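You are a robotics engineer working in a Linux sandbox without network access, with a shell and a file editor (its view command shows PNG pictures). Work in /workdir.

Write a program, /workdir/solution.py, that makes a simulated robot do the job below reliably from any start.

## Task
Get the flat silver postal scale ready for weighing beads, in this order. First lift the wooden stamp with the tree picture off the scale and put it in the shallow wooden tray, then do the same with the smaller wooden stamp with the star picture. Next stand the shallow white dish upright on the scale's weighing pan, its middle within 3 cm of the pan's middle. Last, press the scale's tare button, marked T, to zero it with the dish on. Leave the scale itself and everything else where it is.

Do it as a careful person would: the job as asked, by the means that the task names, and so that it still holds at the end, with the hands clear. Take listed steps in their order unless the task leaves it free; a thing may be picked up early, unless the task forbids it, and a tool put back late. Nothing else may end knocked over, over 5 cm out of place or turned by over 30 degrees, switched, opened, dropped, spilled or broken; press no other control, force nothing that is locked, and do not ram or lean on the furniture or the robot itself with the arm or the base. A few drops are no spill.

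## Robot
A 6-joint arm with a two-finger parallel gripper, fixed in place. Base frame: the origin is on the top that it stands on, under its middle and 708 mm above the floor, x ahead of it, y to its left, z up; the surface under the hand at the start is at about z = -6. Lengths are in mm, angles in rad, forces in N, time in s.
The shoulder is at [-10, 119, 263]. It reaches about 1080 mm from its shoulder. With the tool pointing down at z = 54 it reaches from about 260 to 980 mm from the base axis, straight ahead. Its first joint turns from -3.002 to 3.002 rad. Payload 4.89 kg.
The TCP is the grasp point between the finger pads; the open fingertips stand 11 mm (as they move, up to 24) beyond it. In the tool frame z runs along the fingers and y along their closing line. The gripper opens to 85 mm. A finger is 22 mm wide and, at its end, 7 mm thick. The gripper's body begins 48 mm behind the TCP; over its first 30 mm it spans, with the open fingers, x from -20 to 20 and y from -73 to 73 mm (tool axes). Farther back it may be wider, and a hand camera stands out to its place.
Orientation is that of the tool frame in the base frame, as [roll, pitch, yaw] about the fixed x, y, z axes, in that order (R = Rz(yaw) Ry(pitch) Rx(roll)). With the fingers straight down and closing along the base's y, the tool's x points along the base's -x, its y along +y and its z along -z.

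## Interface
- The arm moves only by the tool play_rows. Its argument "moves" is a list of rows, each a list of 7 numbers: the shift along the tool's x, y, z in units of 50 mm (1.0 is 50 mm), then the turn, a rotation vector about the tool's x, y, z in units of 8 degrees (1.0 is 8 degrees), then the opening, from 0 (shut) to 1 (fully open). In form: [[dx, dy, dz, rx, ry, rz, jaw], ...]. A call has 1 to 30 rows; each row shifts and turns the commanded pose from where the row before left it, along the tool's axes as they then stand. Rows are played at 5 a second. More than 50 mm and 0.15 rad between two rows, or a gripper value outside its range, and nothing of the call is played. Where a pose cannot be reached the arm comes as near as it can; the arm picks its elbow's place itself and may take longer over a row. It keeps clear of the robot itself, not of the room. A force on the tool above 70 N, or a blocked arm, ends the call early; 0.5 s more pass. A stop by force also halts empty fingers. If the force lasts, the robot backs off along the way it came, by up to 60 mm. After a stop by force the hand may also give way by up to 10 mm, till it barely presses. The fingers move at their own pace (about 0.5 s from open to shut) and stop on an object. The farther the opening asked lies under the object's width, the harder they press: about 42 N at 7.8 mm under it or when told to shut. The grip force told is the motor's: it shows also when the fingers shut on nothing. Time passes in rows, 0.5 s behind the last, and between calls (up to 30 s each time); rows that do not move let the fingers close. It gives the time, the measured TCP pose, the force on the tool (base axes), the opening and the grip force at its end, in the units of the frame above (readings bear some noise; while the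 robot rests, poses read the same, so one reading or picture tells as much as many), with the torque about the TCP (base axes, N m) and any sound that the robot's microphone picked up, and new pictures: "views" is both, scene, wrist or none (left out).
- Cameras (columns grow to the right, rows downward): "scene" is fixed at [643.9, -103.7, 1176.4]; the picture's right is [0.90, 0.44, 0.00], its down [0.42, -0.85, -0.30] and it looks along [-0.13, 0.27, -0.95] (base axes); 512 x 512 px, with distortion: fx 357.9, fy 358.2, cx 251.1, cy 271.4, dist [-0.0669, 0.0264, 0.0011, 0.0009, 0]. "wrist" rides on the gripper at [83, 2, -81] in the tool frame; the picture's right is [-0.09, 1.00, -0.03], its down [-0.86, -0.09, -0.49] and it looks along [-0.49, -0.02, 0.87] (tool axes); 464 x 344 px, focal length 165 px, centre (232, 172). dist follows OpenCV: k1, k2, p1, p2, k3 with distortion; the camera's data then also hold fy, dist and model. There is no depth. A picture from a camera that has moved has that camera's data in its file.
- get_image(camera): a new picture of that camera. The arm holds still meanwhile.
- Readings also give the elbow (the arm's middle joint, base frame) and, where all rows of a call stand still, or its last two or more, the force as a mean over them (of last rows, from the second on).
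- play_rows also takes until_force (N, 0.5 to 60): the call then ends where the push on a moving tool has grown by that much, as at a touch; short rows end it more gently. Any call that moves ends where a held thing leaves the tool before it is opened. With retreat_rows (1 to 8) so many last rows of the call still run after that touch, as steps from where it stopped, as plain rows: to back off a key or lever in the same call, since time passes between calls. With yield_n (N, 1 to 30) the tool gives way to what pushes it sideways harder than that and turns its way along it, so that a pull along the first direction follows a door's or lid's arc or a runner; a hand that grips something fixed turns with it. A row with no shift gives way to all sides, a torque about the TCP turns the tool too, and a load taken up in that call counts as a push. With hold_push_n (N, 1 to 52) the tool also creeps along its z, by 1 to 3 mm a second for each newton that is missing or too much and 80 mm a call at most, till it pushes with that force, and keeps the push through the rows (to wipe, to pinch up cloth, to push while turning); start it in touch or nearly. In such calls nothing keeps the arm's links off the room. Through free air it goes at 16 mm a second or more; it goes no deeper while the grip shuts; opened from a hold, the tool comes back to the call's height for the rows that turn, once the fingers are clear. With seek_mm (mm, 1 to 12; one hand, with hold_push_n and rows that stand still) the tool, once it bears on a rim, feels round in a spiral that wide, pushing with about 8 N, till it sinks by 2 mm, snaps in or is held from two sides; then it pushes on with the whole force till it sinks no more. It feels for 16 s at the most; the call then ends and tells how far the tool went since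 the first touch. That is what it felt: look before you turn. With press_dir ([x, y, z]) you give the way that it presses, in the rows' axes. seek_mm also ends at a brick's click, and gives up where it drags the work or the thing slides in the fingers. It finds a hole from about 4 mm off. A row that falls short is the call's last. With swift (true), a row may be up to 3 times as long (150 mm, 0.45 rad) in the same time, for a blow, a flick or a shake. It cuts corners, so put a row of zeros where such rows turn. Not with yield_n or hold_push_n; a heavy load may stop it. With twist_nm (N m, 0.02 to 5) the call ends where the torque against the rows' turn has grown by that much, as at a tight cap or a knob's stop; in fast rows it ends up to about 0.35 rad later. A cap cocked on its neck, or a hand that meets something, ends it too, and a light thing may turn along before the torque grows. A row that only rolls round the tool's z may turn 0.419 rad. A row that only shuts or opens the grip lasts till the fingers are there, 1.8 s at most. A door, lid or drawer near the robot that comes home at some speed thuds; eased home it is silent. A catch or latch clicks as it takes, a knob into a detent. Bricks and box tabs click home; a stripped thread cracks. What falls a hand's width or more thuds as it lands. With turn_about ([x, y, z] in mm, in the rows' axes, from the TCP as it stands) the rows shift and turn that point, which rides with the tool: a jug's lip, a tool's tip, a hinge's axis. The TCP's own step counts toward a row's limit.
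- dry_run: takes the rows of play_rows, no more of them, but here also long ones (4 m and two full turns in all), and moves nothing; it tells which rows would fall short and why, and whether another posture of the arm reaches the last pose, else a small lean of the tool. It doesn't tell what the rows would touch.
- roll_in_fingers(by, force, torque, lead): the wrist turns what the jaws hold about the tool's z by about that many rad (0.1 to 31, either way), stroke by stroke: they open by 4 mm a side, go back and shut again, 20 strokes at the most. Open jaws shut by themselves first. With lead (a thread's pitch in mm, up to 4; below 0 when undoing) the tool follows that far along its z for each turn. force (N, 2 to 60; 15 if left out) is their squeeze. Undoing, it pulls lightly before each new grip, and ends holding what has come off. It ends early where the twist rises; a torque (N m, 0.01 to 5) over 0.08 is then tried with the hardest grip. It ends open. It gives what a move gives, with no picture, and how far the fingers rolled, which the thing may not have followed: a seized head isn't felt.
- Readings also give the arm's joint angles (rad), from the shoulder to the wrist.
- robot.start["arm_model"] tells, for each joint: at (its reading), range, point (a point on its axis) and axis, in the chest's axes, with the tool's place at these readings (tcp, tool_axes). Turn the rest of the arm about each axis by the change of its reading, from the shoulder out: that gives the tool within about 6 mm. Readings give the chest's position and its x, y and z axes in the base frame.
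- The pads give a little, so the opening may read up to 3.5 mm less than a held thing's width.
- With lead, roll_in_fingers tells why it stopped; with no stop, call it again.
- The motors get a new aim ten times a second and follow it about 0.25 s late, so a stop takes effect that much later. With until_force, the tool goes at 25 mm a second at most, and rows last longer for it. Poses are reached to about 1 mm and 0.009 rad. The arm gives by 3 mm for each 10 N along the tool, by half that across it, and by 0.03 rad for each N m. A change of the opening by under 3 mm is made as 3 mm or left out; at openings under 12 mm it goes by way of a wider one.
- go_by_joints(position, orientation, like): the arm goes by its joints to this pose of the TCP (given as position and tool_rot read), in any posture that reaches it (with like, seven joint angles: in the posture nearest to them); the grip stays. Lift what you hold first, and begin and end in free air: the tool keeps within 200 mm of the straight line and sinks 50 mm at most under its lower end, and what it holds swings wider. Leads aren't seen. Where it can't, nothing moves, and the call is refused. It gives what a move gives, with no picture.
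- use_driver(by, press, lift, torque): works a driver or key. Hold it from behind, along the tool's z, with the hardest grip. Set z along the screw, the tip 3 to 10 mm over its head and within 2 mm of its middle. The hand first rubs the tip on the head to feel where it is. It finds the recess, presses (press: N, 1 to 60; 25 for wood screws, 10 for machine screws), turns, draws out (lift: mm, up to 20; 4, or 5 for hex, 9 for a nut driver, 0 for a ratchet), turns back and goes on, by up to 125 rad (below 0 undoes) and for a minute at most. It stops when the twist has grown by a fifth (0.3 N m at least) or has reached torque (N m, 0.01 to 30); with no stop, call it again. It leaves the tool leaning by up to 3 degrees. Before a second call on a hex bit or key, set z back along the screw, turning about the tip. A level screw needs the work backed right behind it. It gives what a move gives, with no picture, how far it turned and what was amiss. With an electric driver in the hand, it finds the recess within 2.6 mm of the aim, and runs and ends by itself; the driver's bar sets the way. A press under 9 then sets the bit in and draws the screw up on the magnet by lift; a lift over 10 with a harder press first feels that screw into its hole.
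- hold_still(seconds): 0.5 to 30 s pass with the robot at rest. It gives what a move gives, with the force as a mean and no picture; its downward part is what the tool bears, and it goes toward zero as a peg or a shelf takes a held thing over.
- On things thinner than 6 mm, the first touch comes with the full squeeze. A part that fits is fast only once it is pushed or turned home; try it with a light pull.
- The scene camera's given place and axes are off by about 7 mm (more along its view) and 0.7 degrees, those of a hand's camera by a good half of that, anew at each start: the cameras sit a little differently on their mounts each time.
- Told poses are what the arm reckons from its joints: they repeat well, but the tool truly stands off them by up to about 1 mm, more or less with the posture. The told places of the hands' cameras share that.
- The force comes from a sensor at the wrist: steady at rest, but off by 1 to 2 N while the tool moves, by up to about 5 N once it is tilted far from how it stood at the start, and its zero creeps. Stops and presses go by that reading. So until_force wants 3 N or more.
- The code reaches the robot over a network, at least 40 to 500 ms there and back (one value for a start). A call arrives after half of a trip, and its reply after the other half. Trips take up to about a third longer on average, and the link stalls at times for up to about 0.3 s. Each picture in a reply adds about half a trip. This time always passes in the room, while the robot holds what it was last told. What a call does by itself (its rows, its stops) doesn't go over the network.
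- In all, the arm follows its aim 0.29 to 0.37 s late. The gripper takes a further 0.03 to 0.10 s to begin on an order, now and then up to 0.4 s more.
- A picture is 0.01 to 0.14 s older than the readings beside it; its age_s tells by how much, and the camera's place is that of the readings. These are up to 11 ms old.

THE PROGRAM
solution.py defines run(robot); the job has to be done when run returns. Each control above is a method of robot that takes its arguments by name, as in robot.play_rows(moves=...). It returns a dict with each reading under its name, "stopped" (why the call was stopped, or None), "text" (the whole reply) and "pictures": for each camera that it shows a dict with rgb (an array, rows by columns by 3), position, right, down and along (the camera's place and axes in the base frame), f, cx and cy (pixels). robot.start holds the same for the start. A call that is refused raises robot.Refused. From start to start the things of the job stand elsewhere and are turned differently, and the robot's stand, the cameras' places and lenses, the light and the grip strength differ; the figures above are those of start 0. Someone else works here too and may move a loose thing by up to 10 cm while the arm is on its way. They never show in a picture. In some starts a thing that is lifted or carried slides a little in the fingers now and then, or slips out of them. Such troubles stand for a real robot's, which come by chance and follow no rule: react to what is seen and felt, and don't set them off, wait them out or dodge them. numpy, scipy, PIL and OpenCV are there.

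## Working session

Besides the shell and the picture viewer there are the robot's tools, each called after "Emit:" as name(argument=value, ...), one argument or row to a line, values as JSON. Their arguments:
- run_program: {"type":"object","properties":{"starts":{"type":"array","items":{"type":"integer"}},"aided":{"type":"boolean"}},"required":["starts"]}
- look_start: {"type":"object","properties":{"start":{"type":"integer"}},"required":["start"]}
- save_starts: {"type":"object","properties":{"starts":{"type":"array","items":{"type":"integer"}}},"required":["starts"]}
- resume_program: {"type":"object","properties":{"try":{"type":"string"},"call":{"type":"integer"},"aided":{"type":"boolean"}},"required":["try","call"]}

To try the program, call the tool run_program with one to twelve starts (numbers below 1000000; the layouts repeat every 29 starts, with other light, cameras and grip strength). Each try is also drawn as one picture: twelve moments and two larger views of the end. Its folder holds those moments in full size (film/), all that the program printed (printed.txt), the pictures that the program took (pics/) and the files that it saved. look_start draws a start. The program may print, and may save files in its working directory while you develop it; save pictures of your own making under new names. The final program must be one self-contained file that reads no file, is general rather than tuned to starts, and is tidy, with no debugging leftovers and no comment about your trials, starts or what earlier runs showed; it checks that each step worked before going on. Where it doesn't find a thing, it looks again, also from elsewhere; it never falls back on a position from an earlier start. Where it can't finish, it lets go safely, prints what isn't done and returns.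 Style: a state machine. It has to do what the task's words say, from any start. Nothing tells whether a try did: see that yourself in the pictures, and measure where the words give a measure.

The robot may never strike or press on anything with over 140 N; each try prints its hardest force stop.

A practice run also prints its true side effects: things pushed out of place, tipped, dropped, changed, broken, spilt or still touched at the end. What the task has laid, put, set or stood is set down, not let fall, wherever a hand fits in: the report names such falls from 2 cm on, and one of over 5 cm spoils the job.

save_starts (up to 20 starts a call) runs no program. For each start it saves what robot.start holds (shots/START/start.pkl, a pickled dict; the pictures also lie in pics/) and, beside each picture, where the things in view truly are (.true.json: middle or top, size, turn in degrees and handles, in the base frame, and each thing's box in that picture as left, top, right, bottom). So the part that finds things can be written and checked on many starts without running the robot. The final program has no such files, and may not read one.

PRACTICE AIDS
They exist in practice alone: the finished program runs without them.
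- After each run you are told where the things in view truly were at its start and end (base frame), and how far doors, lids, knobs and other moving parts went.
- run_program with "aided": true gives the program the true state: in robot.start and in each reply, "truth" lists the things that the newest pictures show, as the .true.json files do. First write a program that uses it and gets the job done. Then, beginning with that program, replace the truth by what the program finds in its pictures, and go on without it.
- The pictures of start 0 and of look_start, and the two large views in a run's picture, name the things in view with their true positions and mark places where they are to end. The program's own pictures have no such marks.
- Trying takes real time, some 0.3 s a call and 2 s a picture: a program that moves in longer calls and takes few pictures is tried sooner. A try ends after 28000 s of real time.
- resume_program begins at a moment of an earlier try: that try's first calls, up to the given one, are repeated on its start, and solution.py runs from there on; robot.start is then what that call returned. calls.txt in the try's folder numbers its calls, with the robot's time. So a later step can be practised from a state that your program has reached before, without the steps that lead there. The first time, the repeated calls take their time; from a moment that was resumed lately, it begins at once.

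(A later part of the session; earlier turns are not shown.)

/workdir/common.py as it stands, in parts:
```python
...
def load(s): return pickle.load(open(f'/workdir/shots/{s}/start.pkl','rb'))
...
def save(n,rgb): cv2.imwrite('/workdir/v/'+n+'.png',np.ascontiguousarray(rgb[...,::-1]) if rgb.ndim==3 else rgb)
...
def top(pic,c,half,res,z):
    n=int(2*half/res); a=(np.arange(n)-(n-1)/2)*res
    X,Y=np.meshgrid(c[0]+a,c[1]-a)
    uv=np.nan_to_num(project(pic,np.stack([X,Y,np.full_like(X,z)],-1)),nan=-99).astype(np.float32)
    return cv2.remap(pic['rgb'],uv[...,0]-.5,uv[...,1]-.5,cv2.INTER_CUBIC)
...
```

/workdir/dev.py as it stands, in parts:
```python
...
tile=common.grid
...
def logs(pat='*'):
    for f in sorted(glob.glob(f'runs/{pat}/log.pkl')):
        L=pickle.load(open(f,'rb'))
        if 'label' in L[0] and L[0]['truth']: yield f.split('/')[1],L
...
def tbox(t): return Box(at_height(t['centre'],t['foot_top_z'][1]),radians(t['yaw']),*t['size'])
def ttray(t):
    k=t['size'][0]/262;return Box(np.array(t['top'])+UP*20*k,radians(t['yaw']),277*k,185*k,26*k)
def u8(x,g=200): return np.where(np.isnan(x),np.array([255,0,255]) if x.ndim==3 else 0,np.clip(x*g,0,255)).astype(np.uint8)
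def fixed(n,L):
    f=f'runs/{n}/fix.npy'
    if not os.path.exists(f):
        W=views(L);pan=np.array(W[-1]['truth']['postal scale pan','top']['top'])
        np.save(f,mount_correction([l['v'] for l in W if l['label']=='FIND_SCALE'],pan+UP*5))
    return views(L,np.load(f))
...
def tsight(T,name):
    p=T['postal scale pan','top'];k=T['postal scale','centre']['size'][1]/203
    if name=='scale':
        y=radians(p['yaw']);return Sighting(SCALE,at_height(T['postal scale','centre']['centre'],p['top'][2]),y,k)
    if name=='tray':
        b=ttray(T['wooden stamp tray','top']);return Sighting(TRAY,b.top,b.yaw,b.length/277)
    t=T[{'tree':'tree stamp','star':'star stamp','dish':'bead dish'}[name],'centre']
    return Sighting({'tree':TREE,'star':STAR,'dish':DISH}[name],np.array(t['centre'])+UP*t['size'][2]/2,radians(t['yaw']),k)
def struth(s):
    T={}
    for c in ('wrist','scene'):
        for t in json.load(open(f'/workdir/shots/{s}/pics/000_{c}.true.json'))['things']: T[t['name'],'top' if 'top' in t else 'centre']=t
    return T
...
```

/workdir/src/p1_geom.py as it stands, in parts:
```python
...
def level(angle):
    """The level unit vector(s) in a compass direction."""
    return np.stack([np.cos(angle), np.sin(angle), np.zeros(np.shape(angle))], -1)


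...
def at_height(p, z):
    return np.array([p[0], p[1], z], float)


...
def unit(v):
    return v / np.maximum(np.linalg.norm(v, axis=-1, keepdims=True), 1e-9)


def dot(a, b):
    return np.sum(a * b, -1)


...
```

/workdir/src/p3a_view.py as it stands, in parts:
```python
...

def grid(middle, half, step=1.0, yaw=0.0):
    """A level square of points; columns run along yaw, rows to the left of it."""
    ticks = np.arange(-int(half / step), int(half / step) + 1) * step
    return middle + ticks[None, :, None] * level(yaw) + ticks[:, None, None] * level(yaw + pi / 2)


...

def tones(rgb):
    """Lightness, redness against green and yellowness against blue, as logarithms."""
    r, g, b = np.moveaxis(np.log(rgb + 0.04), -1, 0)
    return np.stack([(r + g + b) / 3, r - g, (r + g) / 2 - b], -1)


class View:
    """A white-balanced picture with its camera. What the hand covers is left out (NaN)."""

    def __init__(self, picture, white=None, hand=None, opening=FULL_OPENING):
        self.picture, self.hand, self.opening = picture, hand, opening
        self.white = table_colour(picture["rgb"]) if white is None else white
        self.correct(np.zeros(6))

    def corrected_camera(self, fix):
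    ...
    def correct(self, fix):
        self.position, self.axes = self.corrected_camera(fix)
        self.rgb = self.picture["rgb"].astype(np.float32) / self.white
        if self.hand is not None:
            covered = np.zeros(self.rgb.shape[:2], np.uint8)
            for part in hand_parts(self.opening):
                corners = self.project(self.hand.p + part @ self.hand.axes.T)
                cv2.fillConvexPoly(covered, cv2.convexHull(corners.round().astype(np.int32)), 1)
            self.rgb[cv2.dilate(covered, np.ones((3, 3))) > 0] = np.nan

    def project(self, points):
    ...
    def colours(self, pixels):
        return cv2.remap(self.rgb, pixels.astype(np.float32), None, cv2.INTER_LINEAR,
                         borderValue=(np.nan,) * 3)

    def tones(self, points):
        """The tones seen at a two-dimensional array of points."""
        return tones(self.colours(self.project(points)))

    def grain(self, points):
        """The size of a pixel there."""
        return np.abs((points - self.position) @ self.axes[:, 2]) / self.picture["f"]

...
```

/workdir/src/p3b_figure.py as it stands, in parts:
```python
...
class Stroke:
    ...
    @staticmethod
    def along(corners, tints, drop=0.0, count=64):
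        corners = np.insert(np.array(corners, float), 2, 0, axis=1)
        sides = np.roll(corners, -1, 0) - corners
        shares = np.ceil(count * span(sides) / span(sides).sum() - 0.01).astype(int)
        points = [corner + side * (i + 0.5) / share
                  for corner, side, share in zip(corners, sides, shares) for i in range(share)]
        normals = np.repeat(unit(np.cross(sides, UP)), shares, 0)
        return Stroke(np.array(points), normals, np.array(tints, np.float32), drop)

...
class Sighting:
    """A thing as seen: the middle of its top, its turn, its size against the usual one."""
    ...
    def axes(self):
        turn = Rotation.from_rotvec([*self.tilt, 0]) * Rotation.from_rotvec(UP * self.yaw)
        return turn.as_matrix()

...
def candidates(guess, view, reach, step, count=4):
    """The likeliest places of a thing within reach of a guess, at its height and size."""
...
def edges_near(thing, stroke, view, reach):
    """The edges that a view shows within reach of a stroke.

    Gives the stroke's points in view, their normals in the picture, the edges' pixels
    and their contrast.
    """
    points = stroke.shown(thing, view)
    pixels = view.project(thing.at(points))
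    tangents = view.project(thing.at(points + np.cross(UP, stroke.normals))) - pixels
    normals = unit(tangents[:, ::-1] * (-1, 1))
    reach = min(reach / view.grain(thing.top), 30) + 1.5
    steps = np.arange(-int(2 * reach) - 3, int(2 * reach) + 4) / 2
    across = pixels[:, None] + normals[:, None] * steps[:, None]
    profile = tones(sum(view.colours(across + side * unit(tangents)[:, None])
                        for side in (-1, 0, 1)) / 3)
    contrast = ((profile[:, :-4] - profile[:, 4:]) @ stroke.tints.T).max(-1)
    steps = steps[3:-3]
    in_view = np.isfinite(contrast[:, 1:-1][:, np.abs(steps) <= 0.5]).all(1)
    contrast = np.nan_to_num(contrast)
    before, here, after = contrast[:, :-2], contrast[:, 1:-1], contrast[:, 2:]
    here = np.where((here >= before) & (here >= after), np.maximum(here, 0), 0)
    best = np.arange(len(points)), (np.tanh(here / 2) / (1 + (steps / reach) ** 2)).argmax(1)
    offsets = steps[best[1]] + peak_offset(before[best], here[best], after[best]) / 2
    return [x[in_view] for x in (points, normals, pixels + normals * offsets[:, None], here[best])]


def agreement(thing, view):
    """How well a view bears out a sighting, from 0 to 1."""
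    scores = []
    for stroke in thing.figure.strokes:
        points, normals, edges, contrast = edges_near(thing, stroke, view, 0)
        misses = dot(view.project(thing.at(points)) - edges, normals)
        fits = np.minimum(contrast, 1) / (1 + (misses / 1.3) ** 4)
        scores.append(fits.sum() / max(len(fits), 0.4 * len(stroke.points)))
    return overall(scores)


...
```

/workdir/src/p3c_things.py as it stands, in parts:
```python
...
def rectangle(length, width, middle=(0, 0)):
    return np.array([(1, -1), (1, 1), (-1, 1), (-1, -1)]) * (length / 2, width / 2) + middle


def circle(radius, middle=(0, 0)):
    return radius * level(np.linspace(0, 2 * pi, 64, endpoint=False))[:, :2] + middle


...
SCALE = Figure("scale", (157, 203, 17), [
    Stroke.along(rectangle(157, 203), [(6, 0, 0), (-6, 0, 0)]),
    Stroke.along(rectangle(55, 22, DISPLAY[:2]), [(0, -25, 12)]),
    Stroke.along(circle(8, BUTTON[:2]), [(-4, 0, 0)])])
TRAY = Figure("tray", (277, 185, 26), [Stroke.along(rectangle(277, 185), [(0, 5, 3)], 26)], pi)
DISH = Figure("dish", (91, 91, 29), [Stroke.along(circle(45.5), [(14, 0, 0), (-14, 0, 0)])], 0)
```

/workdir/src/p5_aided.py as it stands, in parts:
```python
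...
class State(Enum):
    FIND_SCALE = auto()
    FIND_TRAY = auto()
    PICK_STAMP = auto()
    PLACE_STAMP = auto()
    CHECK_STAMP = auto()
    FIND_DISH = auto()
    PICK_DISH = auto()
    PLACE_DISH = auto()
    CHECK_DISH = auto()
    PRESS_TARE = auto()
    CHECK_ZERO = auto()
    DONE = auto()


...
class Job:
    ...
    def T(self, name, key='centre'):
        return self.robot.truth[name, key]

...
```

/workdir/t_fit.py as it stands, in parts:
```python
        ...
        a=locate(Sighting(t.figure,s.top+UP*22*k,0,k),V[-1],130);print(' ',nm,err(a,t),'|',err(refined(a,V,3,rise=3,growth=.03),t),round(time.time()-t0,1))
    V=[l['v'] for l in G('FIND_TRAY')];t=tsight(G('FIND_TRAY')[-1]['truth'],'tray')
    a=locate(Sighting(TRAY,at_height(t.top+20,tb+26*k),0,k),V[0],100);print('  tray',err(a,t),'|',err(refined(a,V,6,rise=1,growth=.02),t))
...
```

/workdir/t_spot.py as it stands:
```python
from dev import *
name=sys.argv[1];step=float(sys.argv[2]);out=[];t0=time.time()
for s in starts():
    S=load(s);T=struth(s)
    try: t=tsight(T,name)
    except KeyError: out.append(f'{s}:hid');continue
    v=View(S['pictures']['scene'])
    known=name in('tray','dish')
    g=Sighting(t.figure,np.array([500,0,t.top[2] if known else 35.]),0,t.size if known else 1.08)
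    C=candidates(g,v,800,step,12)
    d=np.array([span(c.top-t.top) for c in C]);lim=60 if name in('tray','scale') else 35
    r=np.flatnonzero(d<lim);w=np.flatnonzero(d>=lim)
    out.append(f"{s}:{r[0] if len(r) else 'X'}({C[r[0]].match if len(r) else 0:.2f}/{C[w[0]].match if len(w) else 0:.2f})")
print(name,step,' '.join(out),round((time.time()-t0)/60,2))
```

View /workdir/v/a.png

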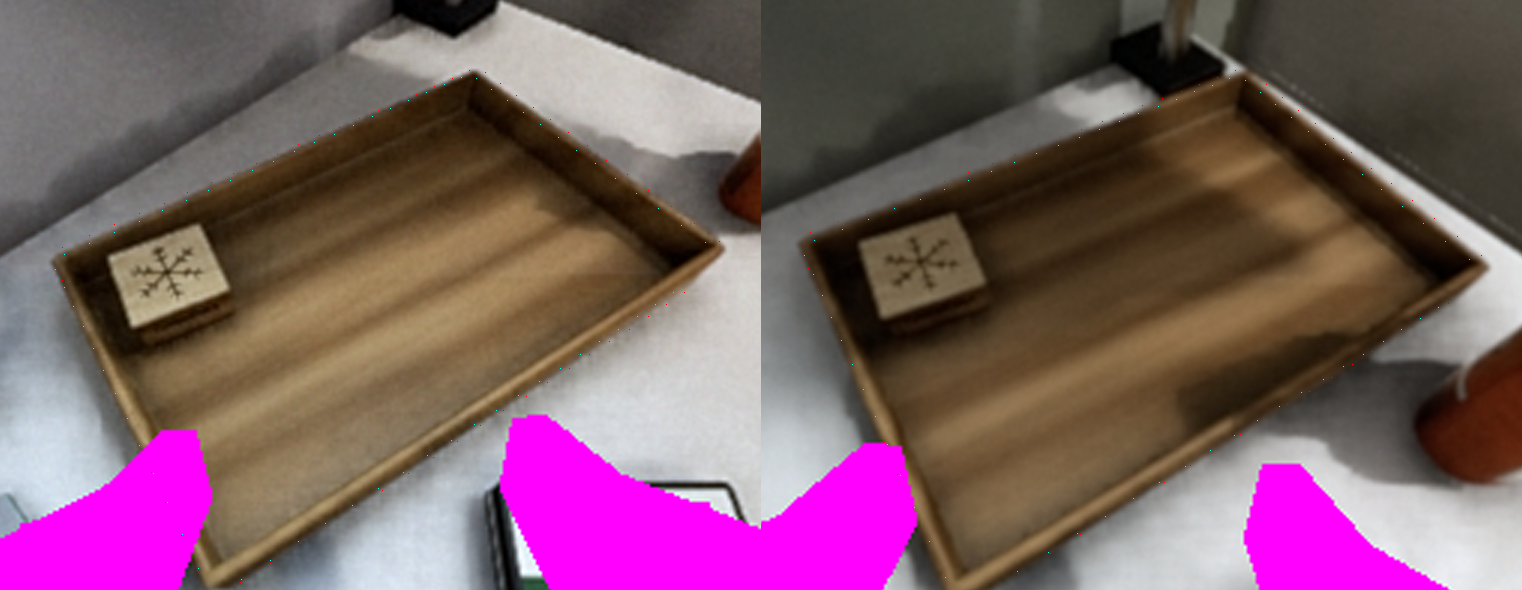

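```bash
cd /workdir; python - <<'E'
s=open('src/p3a_view.py').read()
a=s.index('def tones(rgb)');b=s.index('class View')
s=s[:a]+'''def tones(rgb):
    return np.log(rgb) @ TONES.T


'''+s[b:]
s=s.replace('''def grid(middle''','''TONES = np.float32([(1 / 3, 1 / 3, 1 / 3),  # lightness
                    (1, -1, 0),             # redness against green
                    (0.5, 0.5, -1)])        # yellowness against blue


def grid(middle''',1)
s=s.replace('astype(np.float32) / self.white','astype(np.float32) / self.white + 0.04')
open('src/p3a_view.py','w').write(s)
s=open('src/p3b_figure.py').read()
a=s.index('    reach = min(reach / view.grain');b=s.index('def agreement')
s=s[:a]+'''    reach = min(reach / view.grain(thing.top), 30) + 1.5
    steps = np.arange(-int(2 * reach) - 6, int(2 * reach) + 7) / 2
    across = pixels[:, None] + normals[:, None] * steps[:, None]
    profiles = sum(view.colours(across + side * unit(tangents)[:, None]) for side in (-1, 0, 1))
    windows = np.lib.stride_tricks.sliding_window_view(profiles, 13, axis=1)
    steps, weights = steps[6:-6], stroke.tints @ TONES

    contrast = (np.log(windows[..., 4] / windows[..., 8]) @ weights.T).max(-1)
    in_view = np.isfinite(contrast[:, len(steps) // 2])
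    contrast = np.nan_to_num(contrast)
    peaks = np.maximum(contrast, 0) * (contrast == ndimage.maximum_filter1d(contrast, 3))
    best = np.arange(len(points)), (np.tanh(peaks / 2) / (1 + (steps / reach) ** 2)).argmax(1)

    window = windows[best] / windows[best].mean(-1, keepdims=True)
    slope = np.nan_to_num(weights @ (window[..., :-2] - window[..., 2:])).max(1)
    slope = np.maximum(slope, 1e-3) ** 3
    offsets = steps[best[1]] + slope @ np.linspace(-2.5, 2.5, 11) / slope.sum(1)
    return [x[in_view] for x in (points, normals, pixels + normals * offsets[:, None], peaks[best])]


'''+s[b:]
open('src/p3b_figure.py','w').write(s)
E
python t_fit.py
```

```text
011_start1
 first [ 3.9 -2.5 -2. ] y1.2 k0.989 m0.84 1.8
 scale [-0.6 -0.1  1.3] y1.0 k0.985 m0.81
  tree [ 0.2 -0.4  1.5] y0.4 k0.990 m0.88 | [ 0.2 -0.1  0.7] y0.4 k0.995 m0.89 0.8
  star [-0.2 -0.1  1.6] y0.6 k0.993 m0.91 | [0.2 0.4 0.5] y0.9 k1.002 m0.87 0.6
  tray [-3.2  2.5  1.7] y0.5 k0.975 m1.00 | [-3.9  2.8  2.3] y0.4 k0.972 m0.99
  dish [ 1.2 -1.9  1.7] y-0.0 k0.996 m1.00 | [ 0.8 -0.6 -1. ] y-0.0 k1.009 m0.94
  dish [ 0.8 -1.3  1.4] y-0.0 k0.999 m0.98 | [ 0.1  0.6 -2.2] y-0.0 k1.022 m0.98
011_start13
 first [ 0.4  2.6 -3. ] y0.1 k0.993 m0.88 1.8
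 scale [-0.4 -1.2  0.8] y0.0 k0.990 m0.80
  tree [ 0.2 -0.4  0.1] y0.6 k0.993 m0.92 | [ 0.3  0.  -0.5] y0.6 k0.998 m0.93 1.0
  star [ 0.5 -1.1  0.2] y0.5 k0.998 m0.94 | [ 0.5 -0.8 -0.7] y0.3 k1.008 m0.94 0.6
  tray [-0.4 -0.2  0.3] y0.4 k0.989 m1.00 | [-2.4  0.7  1.6] y0.2 k0.984 m0.97
  dish [ 1.4 -1.3 -0. ] y0.0 k0.998 m1.00 | [ 0.9 -0.  -2.8] y0.0 k1.015 m0.99
  dish [ 1.2 -1.2  0.1] y-0.0 k0.999 m1.00 | [ 0.5 -0.1 -2.5] y0.0 k1.022 m0.95
011_start15
 first [ 2.  -2.9 -6. ] y-0.8 k1.018 m0.85 1.9
 scale [ 1.  -0.4 -2.6] y-0.9 k0.994 m0.83
  tree [ 0.7  0.5 -1.7] y-0.2 k0.996 m0.92 | [ 0.5  0.5 -2.1] y-0.2 k0.997 m0.91 0.8
  star [ 1.2  0.2 -1.7] y-0.5 k0.997 m0.86 | [ 1.1  0.5 -2.6] y-0.5 k1.004 m0.90 0.6
  tray [ 0.8  4.1 -2.6] y-0.2 k0.983 m0.94 | [ 0.2  3.1 -1.8] y-0.1 k0.980 m0.93
  dish [ 0.8  0.6 -2.6] y0.0 k1.002 m0.99 | [ 1.   0.4 -2.2] y0.0 k1.003 m0.99
  dish [-0.   0.2 -2. ] y0.0 k1.004 m0.97 | [-0.  -0.2 -1.8] y-0.0 k1.007 m0.96
011_start49
 first [-2.5 -0.4  3. ] y0.7 k0.993 m0.75 1.7
 scale [-0.9 -1.   0.8] y0.1 k0.988 m0.77
  tree [-0.  -0.2  1.1] y0.5 k0.993 m0.86 | [-0.3 -0.1  0.9] y0.5 k0.994 m0.87 0.7
  star [-0.8  0.3  1.2] y0.3 k0.995 m0.86 | [-0.7  0.5  0.5] y0.5 k1.003 m0.84 0.6
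  tray [-3.1 -1.3  1.1] y-0.0 k0.977 m0.95 | [-4.  -1.8  2.1] y-0.1 k0.975 m0.94
  dish [0.3 0.5 1.3] y0.0 k0.994 m0.90 | [-1.3 -0.4 -1.5] y-0.0 k1.001 m0.92
  dish [ 0.6 -0.1  1.1] y-0.0 k1.005 m0.90 | [-0.6  0.5 -1.6] y0.0 k1.025 m0.94
011_start50
 first [-2.   4.4  4. ] y0.2 k0.971 m0.76 1.8
 scale [-0.4 -0.   0.5] y-0.1 k0.986 m0.78
  tree [-0.7  0.   1.1] y0.3 k0.998 m0.87 | [-0.7  0.1  0.9] y0.4 k1.002 m0.44 0.8
  star [-0.5  0.1  1. ] y-0.3 k0.995 m0.90 | [0.  0.2 0.2] y-0.3 k1.008 m0.82 0.6
  tray [-2.1  1.   0.5] y0.5 k0.974 m0.99 | [-5.7  1.3  3.2] y0.4 k0.967 m0.95
  dish [ 1.3 -2.7  0.6] y-0.0 k0.996 m0.85 | [ 0.4  0.  -3.7] y0.0 k1.025 m0.75
  dish [1.8 0.3 0.4] y0.0 k0.998 m0.92 | [ 1.1  0.2 -1.4] y0.0 k1.019 m0.93
011_start8
 first [ 0.3 -3.5 -3. ] y0.3 k1.012 m0.85 1.9
 scale [-0.5 -0.4  1. ] y0.6 k0.990 m0.78
  tree [-0.3  0.1  0.1] y0.5 k0.992 m0.92 | [-0.   0.3 -0.4] y0.4 k0.993 m0.92 0.8
  star [-0.   0.3  0.1] y0.1 k0.992 m0.87 | [ 0.5  0.5 -0.9] y0.2 k0.999 m0.88 0.6
  tray [-1.4 -0.   0.4] y0.8 k0.986 m0.99 | [-0.7 -1.1 -0.6] y0.8 k0.987 m0.97
  dish [ 0.2 -1.1  0. ] y-0.0 k0.997 m1.00 | [-0.1  0.  -2.4] y0.0 k1.012 m1.00
  dish [ 0.2 -1.3  0.1] y0.0 k1.001 m0.94 | [ 0.1 -0.3 -1.9] y-0.0 k1.014 m0.95
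```

```bash
cd /workdir; cat > t_a.py <<'E'
from dev import *
np.set_printoptions(precision=1)
R=[]
for n,L in logs('011*'):
    W=fixed(n,L);G=lambda lab:[l for l in W if l['label']==lab]
    t=tsight(G('FIND_TRAY')[-1]['truth'],'tray');print(n)
    for l in G('FIND_TRAY')+G('CHECK_STAMP')[:1]:
        v=l['v'];P,N,E,C=edges_near(t,TRAY.strokes[0],v,6);m=dot(E-v.project(t.at(P)),N);o=[]
        for ax,sg in ((0,1),(1,1),(0,-1),(1,-1)):
            s=(np.abs(P[:,ax]*sg-TRAY.extent[ax]/2)<.01)&(C>.5)
            if s.sum()>3:
                e=np.eye(3)[ax]*sg;pp=dot(v.project(t.at(P+e))-v.project(t.at(P)),N)
                d=t.axes.T@(v.position-t.at(P[s].mean(0)));ang=np.degrees(np.arctan2(d@e,d[2]))
                o.append(f"{'near' if P[s,2].mean()<-1 else 'far '} a{ang:4.0f} {np.median(m[s]):4.1f}px {np.median(m[s]/pp[s]):4.1f}mm")
            else:o.append(' '*24)
        print('  ',' | '.join(o))
E
python t_a.py
```

```text
011_start1
   far  a -56 -1.4px -4.2mm | far  a -56 -0.8px -2.4mm | near a   9 -0.1px -0.1mm | near a  27 -1.3px -2.9mm
   far  a -56 -1.1px -2.6mm | far  a -53 -1.0px -2.4mm | far  a -13  0.8px  1.0mm | near a  10 -1.0px -1.4mm
   far  a -46 -1.3px -1.5mm | far  a -41 -1.4px -1.6mm | far  a -45 -0.3px -0.2mm |                         
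011_start13
   far  a -62 -0.3px -1.0mm | far  a -42 -0.4px -1.0mm | near a  26 -0.7px -1.5mm | far  a  -0 -0.3px -0.6mm
   far  a -60 -0.4px -1.2mm | far  a -43 -0.5px -1.0mm | near a   1  0.7px  0.8mm | far  a -13 -0.5px -0.8mm
   far  a -48 -0.4px -0.5mm | far  a -40 -0.7px -0.8mm |                          | far  a -28 -0.9px -0.9mm
011_start15
   near a   3  0.5px  0.8mm | far  a -57 -1.3px -3.5mm | far  a -56 -1.1px -2.9mm | near a  28 -1.0px -2.0mm
   far  a -18 -1.4px -1.4mm | far  a -54 -1.8px -3.8mm | far  a -56 -0.6px -1.2mm | near a   8 -2.1px -2.6mm
   far  a -42 -4.4px -3.0mm | far  a -45 -2.9px -3.2mm | far  a -52 -1.9px -2.2mm | far  a -25 -2.4px -1.8mm
011_start49
   far  a -55 -1.4px -4.0mm | far  a -54 -1.1px -3.3mm | near a  11 -0.4px -0.9mm | near a  26 -0.8px -1.8mm
   far  a -54 -1.0px -2.3mm | far  a -51 -1.2px -2.5mm | far  a -11  0.7px  0.8mm | near a   9 -0.3px -0.4mm
   far  a -27 -0.8px -0.8mm | far  a -34 -1.8px -2.0mm |                          |                         
011_start50
   near a  21 -0.7px -1.8mm | near a  14 -1.0px -2.6mm | far  a -58 -1.3px -5.1mm | far  a -47 -0.8px -3.0mm
   far  a  -2  1.7px  2.3mm | near a   0 -0.3px -0.4mm | far  a -56 -1.2px -4.1mm | far  a -45 -1.1px -3.0mm
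                            | far  a -32 -1.7px -1.6mm | far  a -39 -1.9px -3.2mm | far  a -29 -1.1px -1.5mm
011_start8
   near a   5 -0.6px -1.0mm | far  a -55 -0.8px -1.9mm | far  a -55 -0.6px -1.8mm | near a  26 -0.4px -0.8mm
   far  a -16 -1.0px -0.8mm | far  a -52 -0.8px -1.6mm | far  a -54 -0.8px -1.8mm | near a   7 -1.4px -1.8mm
                            | far  a -31 -0.9px -1.0mm | far  a -55 -0.8px -1.0mm | far  a -37 -0.0px -0.0mm
```

```bash
cd /workdir; python - <<'E'
s=open('src/p3b_figure.py').read()
s=s.replace('''    def along(corners, tints, drop=0.0, count=64):
        corners = np.insert(np.array(corners, float), 2, 0, axis=1)''','''    def along(corners, tints, depth=0.0, drop=0.0):
        """The stroke through corners, given counter-clockwise, at a depth below the top."""
        corners = np.insert(np.array(corners, float), 2, -depth, axis=1)''').replace("np.ceil(count * span","np.ceil(64 * span")
open('src/p3b_figure.py','w').write(s)
s=open('src/p3c_things.py').read()
s=s.replace("rectangle(157, 203), [","rectangle(155, 200.5), [").replace("rectangle(277, 185), [(0, 5, 3)], 26)","rectangle(275.5, 183.5), [(0, 5, 3)], 1.2, 22)").replace("circle(45.5), [(14, 0, 0), (-14, 0, 0)])","circle(46.2), [(14, 0, 0), (-14, 0, 0)], 2)")
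open('src/p3c_things.py','w').write(s)
s=open('dev.py').read()
s=s.replace("""    p=T['postal scale pan','top'];k=T['postal scale','centre']['size'][1]/203
    if name=='scale':
        y=radians(p['yaw']);return Sighting(SCALE,at_height(T['postal scale','centre']['centre'],p['top'][2]),y,k)
    if name=='tray':
        b=ttray(T['wooden stamp tray','top']);""","""    k=T['postal scale','centre']['size'][1]/203 if ('postal scale','centre') in T else T['wooden stamp tray','centre']['size'][0]/277
    if name=='scale':
        b=tbox(T['postal scale','centre']);return Sighting(SCALE,at_height(b.top,T['postal scale pan','top']['top'][2] if ('postal scale pan','top') in T else b.top[2]),b.yaw,k)
    if name=='tray':
        b=tbox(T['wooden stamp tray','centre']);""")
open('dev.py','w').write(s)
E
sed -i 's/out.append(f"{s}:{r\[0\].*/out.append(f"{s}:{r[0] if len(r) else chr(88)}({C[r[0]].match if len(r) else 0:.2f}\/{C[w[0]].match if len(w) else 0:.2f})" if not len(r) or r[0] or (len(w) and C[0].match-C[w[0]].match<.05) else ".")/' t_spot.py
python t_spot.py scale 5 & python t_spot.py tray 8; python t_spot.py dish 3; python t_spot.py tree 3.5; wait
```

```text
tray 8.0 0:hid 1:hid 2:hid 3:hid 4:hid 5:hid 6:hid 7:hid 8:hid 9:hid 10:hid 11:hid 12:hid 13:hid 14:hid 15:hid 16:hid 17:hid 18:hid 19:hid 20:hid 21:hid 22:hid 23:hid 24:hid 25:hid 26:hid 27:hid 28:hid 29:hid 30:hid 31:hid 32:hid 33:hid 34:hid 35:hid 36:hid 37:hid 38:hid 39:hid 47:hid 49:hid 50:hid 58:hid 61:hid 76:hid 79:hid 87:hid 90:hid 105:hid 108:hid 116:hid 119:hid 134:hid 137:hid 145:hid 148:hid 163:hid 174:hid 177:hid 0.0
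dish 3.0 0:hid 1:hid 2:hid . . 5:0(0.71/0.68) . 7:hid 8:9(0.58/0.72) . 10:hid 11:hid 12:0(0.74/0.71) 13:hid 14:X(0.00/0.72) 15:X(0.00/0.81) 16:hid . 18:hid 19:X(0.00/0.70) . 21:2(0.64/0.75) 22:hid . 24:1(0.69/0.83) 25:0(0.72/0.70) 26:hid . . 29:hid . . . . 34:hid . 36:hid . 38:hid 39:0(0.74/0.73) 47:hid 49:8(0.57/0.70) 50:X(0.00/0.75) 58:hid 61:1(0.69/0.71) 76:1(0.70/0.76) 79:hid 87:hid . 105:hid . 116:hid . 134:1(0.72/0.73) . 145:1(0.71/0.71) 148:hid 163:hid 174:hid . 0.05
tree 3.5 0:hid 1:hid 2:hid . . . . 7:hid . . 10:hid 11:hid . 13:hid . . 16:hid . 18:hid . . . 22:hid . . . 26:hid . . 29:hid . . . . 34:hid . 36:hid . 38:hid . 47:hid . . 58:hid . . 79:hid 87:hid . 105:hid . 116:hid . . . . 148:hid 163:hid 174:hid . 0.85
scale 5.0 0:hid 1:hid 2:hid . . . . 7:hid 8:1(0.48/0.49) 9:0(0.58/0.53) 10:hid 11:hid . 13:hid . . 16:hid . 18:hid . . . 22:hid . . . 26:hid . . 29:hid . . . 33:0(0.52/0.51) 34:hid . 36:hid 37:1(0.53/0.53) 38:hid . 47:hid . . 58:hid . . 79:hid 87:hid . 105:hid . 116:hid . . . . 148:hid 163:hid 174:hid . 2.09
```

```bash
cd /workdir; python - <<'E'
from dev import *
print(list(struth(3)));print(list(struth(0)));print(list(struth(7)))
save('a',tile([cv2.resize(load(s)['pictures']['scene']['rgb'],(400,400),interpolation=cv2.INTER_AREA) for s in (0,7,16,14,15,19)],3))
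E
```

```text
[('tree stamp', 'centre'), ('wooden stamp tray', 'top'), ('star stamp', 'centre'), ('bead dish', 'centre'), ('postal scale pan', 'top'), ('postal scale tare button', 'centre'), ('postal scale', 'centre')]
[('tree stamp', 'centre'), ('wooden stamp tray', 'top'), ('star stamp', 'centre'), ('bead dish', 'centre'), ('postal scale pan', 'top'), ('postal scale tare button', 'centre'), ('large cellophane bag', 'centre'), ('white wrapping paper', 'centre'), ('paper gift bag', 'centre'), ('glass craft board', 'centre'), ('gingerbread stamp', 'centre'), ('humbug stamp', 'centre'), ('holly stamp', 'centre'), ('joy stamp', 'centre'), ('small cellophane bag', 'centre'), ('mailing box front flap', 'centre')]
[('tree stamp', 'centre'), ('wooden stamp tray', 'top'), ('star stamp', 'centre'), ('bead dish', 'centre'), ('postal scale pan', 'top'), ('postal scale tare button', 'centre'), ('joy stamp', 'centre'), ('humbug stamp', 'centre'), ('gingerbread stamp', 'centre'), ('brown chipboard tag', 'centre'), ('holly stamp', 'centre'), ('red ink pad lid', 'centre'), ('red ink pad', 'centre'), ('small cellophane bag', 'centre'), ('large cellophane bag', 'centre'), ('bauble stamp', 'centre')]
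```

View /workdir/v/a.png

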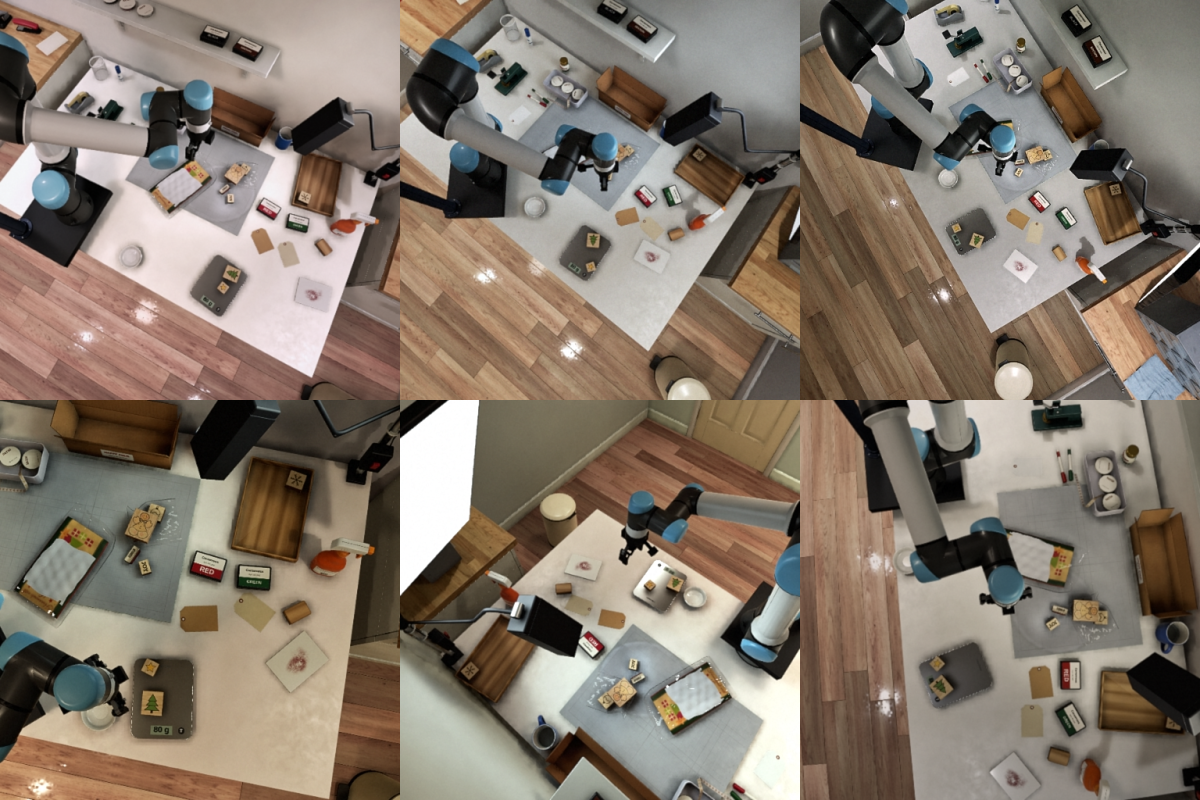

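```bash
cd /workdir; python - <<'E'
s=open('dev.py').read()
a=s.index("    k=T['postal scale','centre']");b=s.index("    t=T[{'tree'")
s=s[:a]+"""    p=T['postal scale pan','top'];k=T['wooden stamp tray','top']['size'][0]/262
    if name=='scale':
        y=radians(p['yaw']);return Sighting(SCALE,np.array(p['top'])-level(y+pi/2)*17*k,y,k)
    if name=='tray':
        b=ttray(T['wooden stamp tray','top']);return Sighting(TRAY,b.top,b.yaw,b.length/277)
"""+s[b:]
open('dev.py','w').write(s)
E
python t_spot.py scale 5 & python t_spot.py tray 8; python t_spot.py dish 3; python t_spot.py tree 3.5; wait
```

```text
tray 8.0 . 1:3(0.63/0.75) . . . 5:1(0.73/0.80) . . . . . . . . . 15:0(0.57/0.56) . . 18:2(0.55/0.78) . 20:0(0.80/0.78) . . . . 25:2(0.51/0.66) 26:0(0.76/0.74) . . . . . . . . . . . 38:0(0.53/0.50) . . . . . . . 79:0(0.86/0.83) . . . . 116:0(0.79/0.74) . 134:1(0.70/0.71) 137:0(0.62/0.61) 145:0(0.72/0.70) 148:1(0.51/0.62) . . . 0.16
dish 3.0 0:1(0.71/0.74) 1:1(0.75/0.77) 2:0(0.76/0.71) . . 5:0(0.70/0.68) . . 8:9(0.58/0.72) . 10:1(0.68/0.87) . 12:0(0.71/0.71) . 14:X(0.00/0.72) 15:X(0.00/0.81) 16:1(0.68/0.71) . . 19:X(0.00/0.70) . 21:2(0.66/0.75) . . 24:1(0.67/0.85) 25:0(0.72/0.69) . . . . . . . . . . . . 38:1(0.78/0.78) 39:0(0.74/0.73) 47:2(0.68/0.75) 49:7(0.58/0.71) 50:X(0.00/0.75) . 61:1(0.70/0.72) 76:1(0.70/0.76) 79:0(0.64/0.61) . . . . . . . . 145:1(0.71/0.71) 148:0(0.77/0.75) 163:2(0.65/0.88) . . 0.08
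tree 3.5 0:0(0.58/0.55) . . . . . . . . . . . . . . . . . . . . . . . . . . . . . . . . . . . . . . . . . . . . . . . . . . . . . . . . . . . 1.38
scale 5.0 . . . . . . . . 8:1(0.48/0.49) 9:0(0.58/0.53) . . . . . . . . . . . . 22:0(0.52/0.50) . . . . . . . . . . 33:0(0.52/0.51) . . . 37:1(0.53/0.53) . . 47:0(0.57/0.56) . . . . . . . . . . . . . . . . . . . 3.42
```

```bash
cd /workdir; cat > t_a.py <<'E'
from dev import *
ims=[]
for s in (0,1,8,10,15,16,21,24,38,47,49,50,61,76,145,163):
    S=load(s);T=struth(s);t=tsight(T,'dish');v=View(S['pictures']['scene'])
    C=candidates(Sighting(DISH,np.array([500,0,t.top[2]]),0,t.size),v,800,3,5)
    ims.append(np.hstack([u8(v.sample(grid(c.top,72,1.5))) for c in [t]+C]))
save('a',tile(ims,2))
E
python t_a.py
```

```text
(no output)
```

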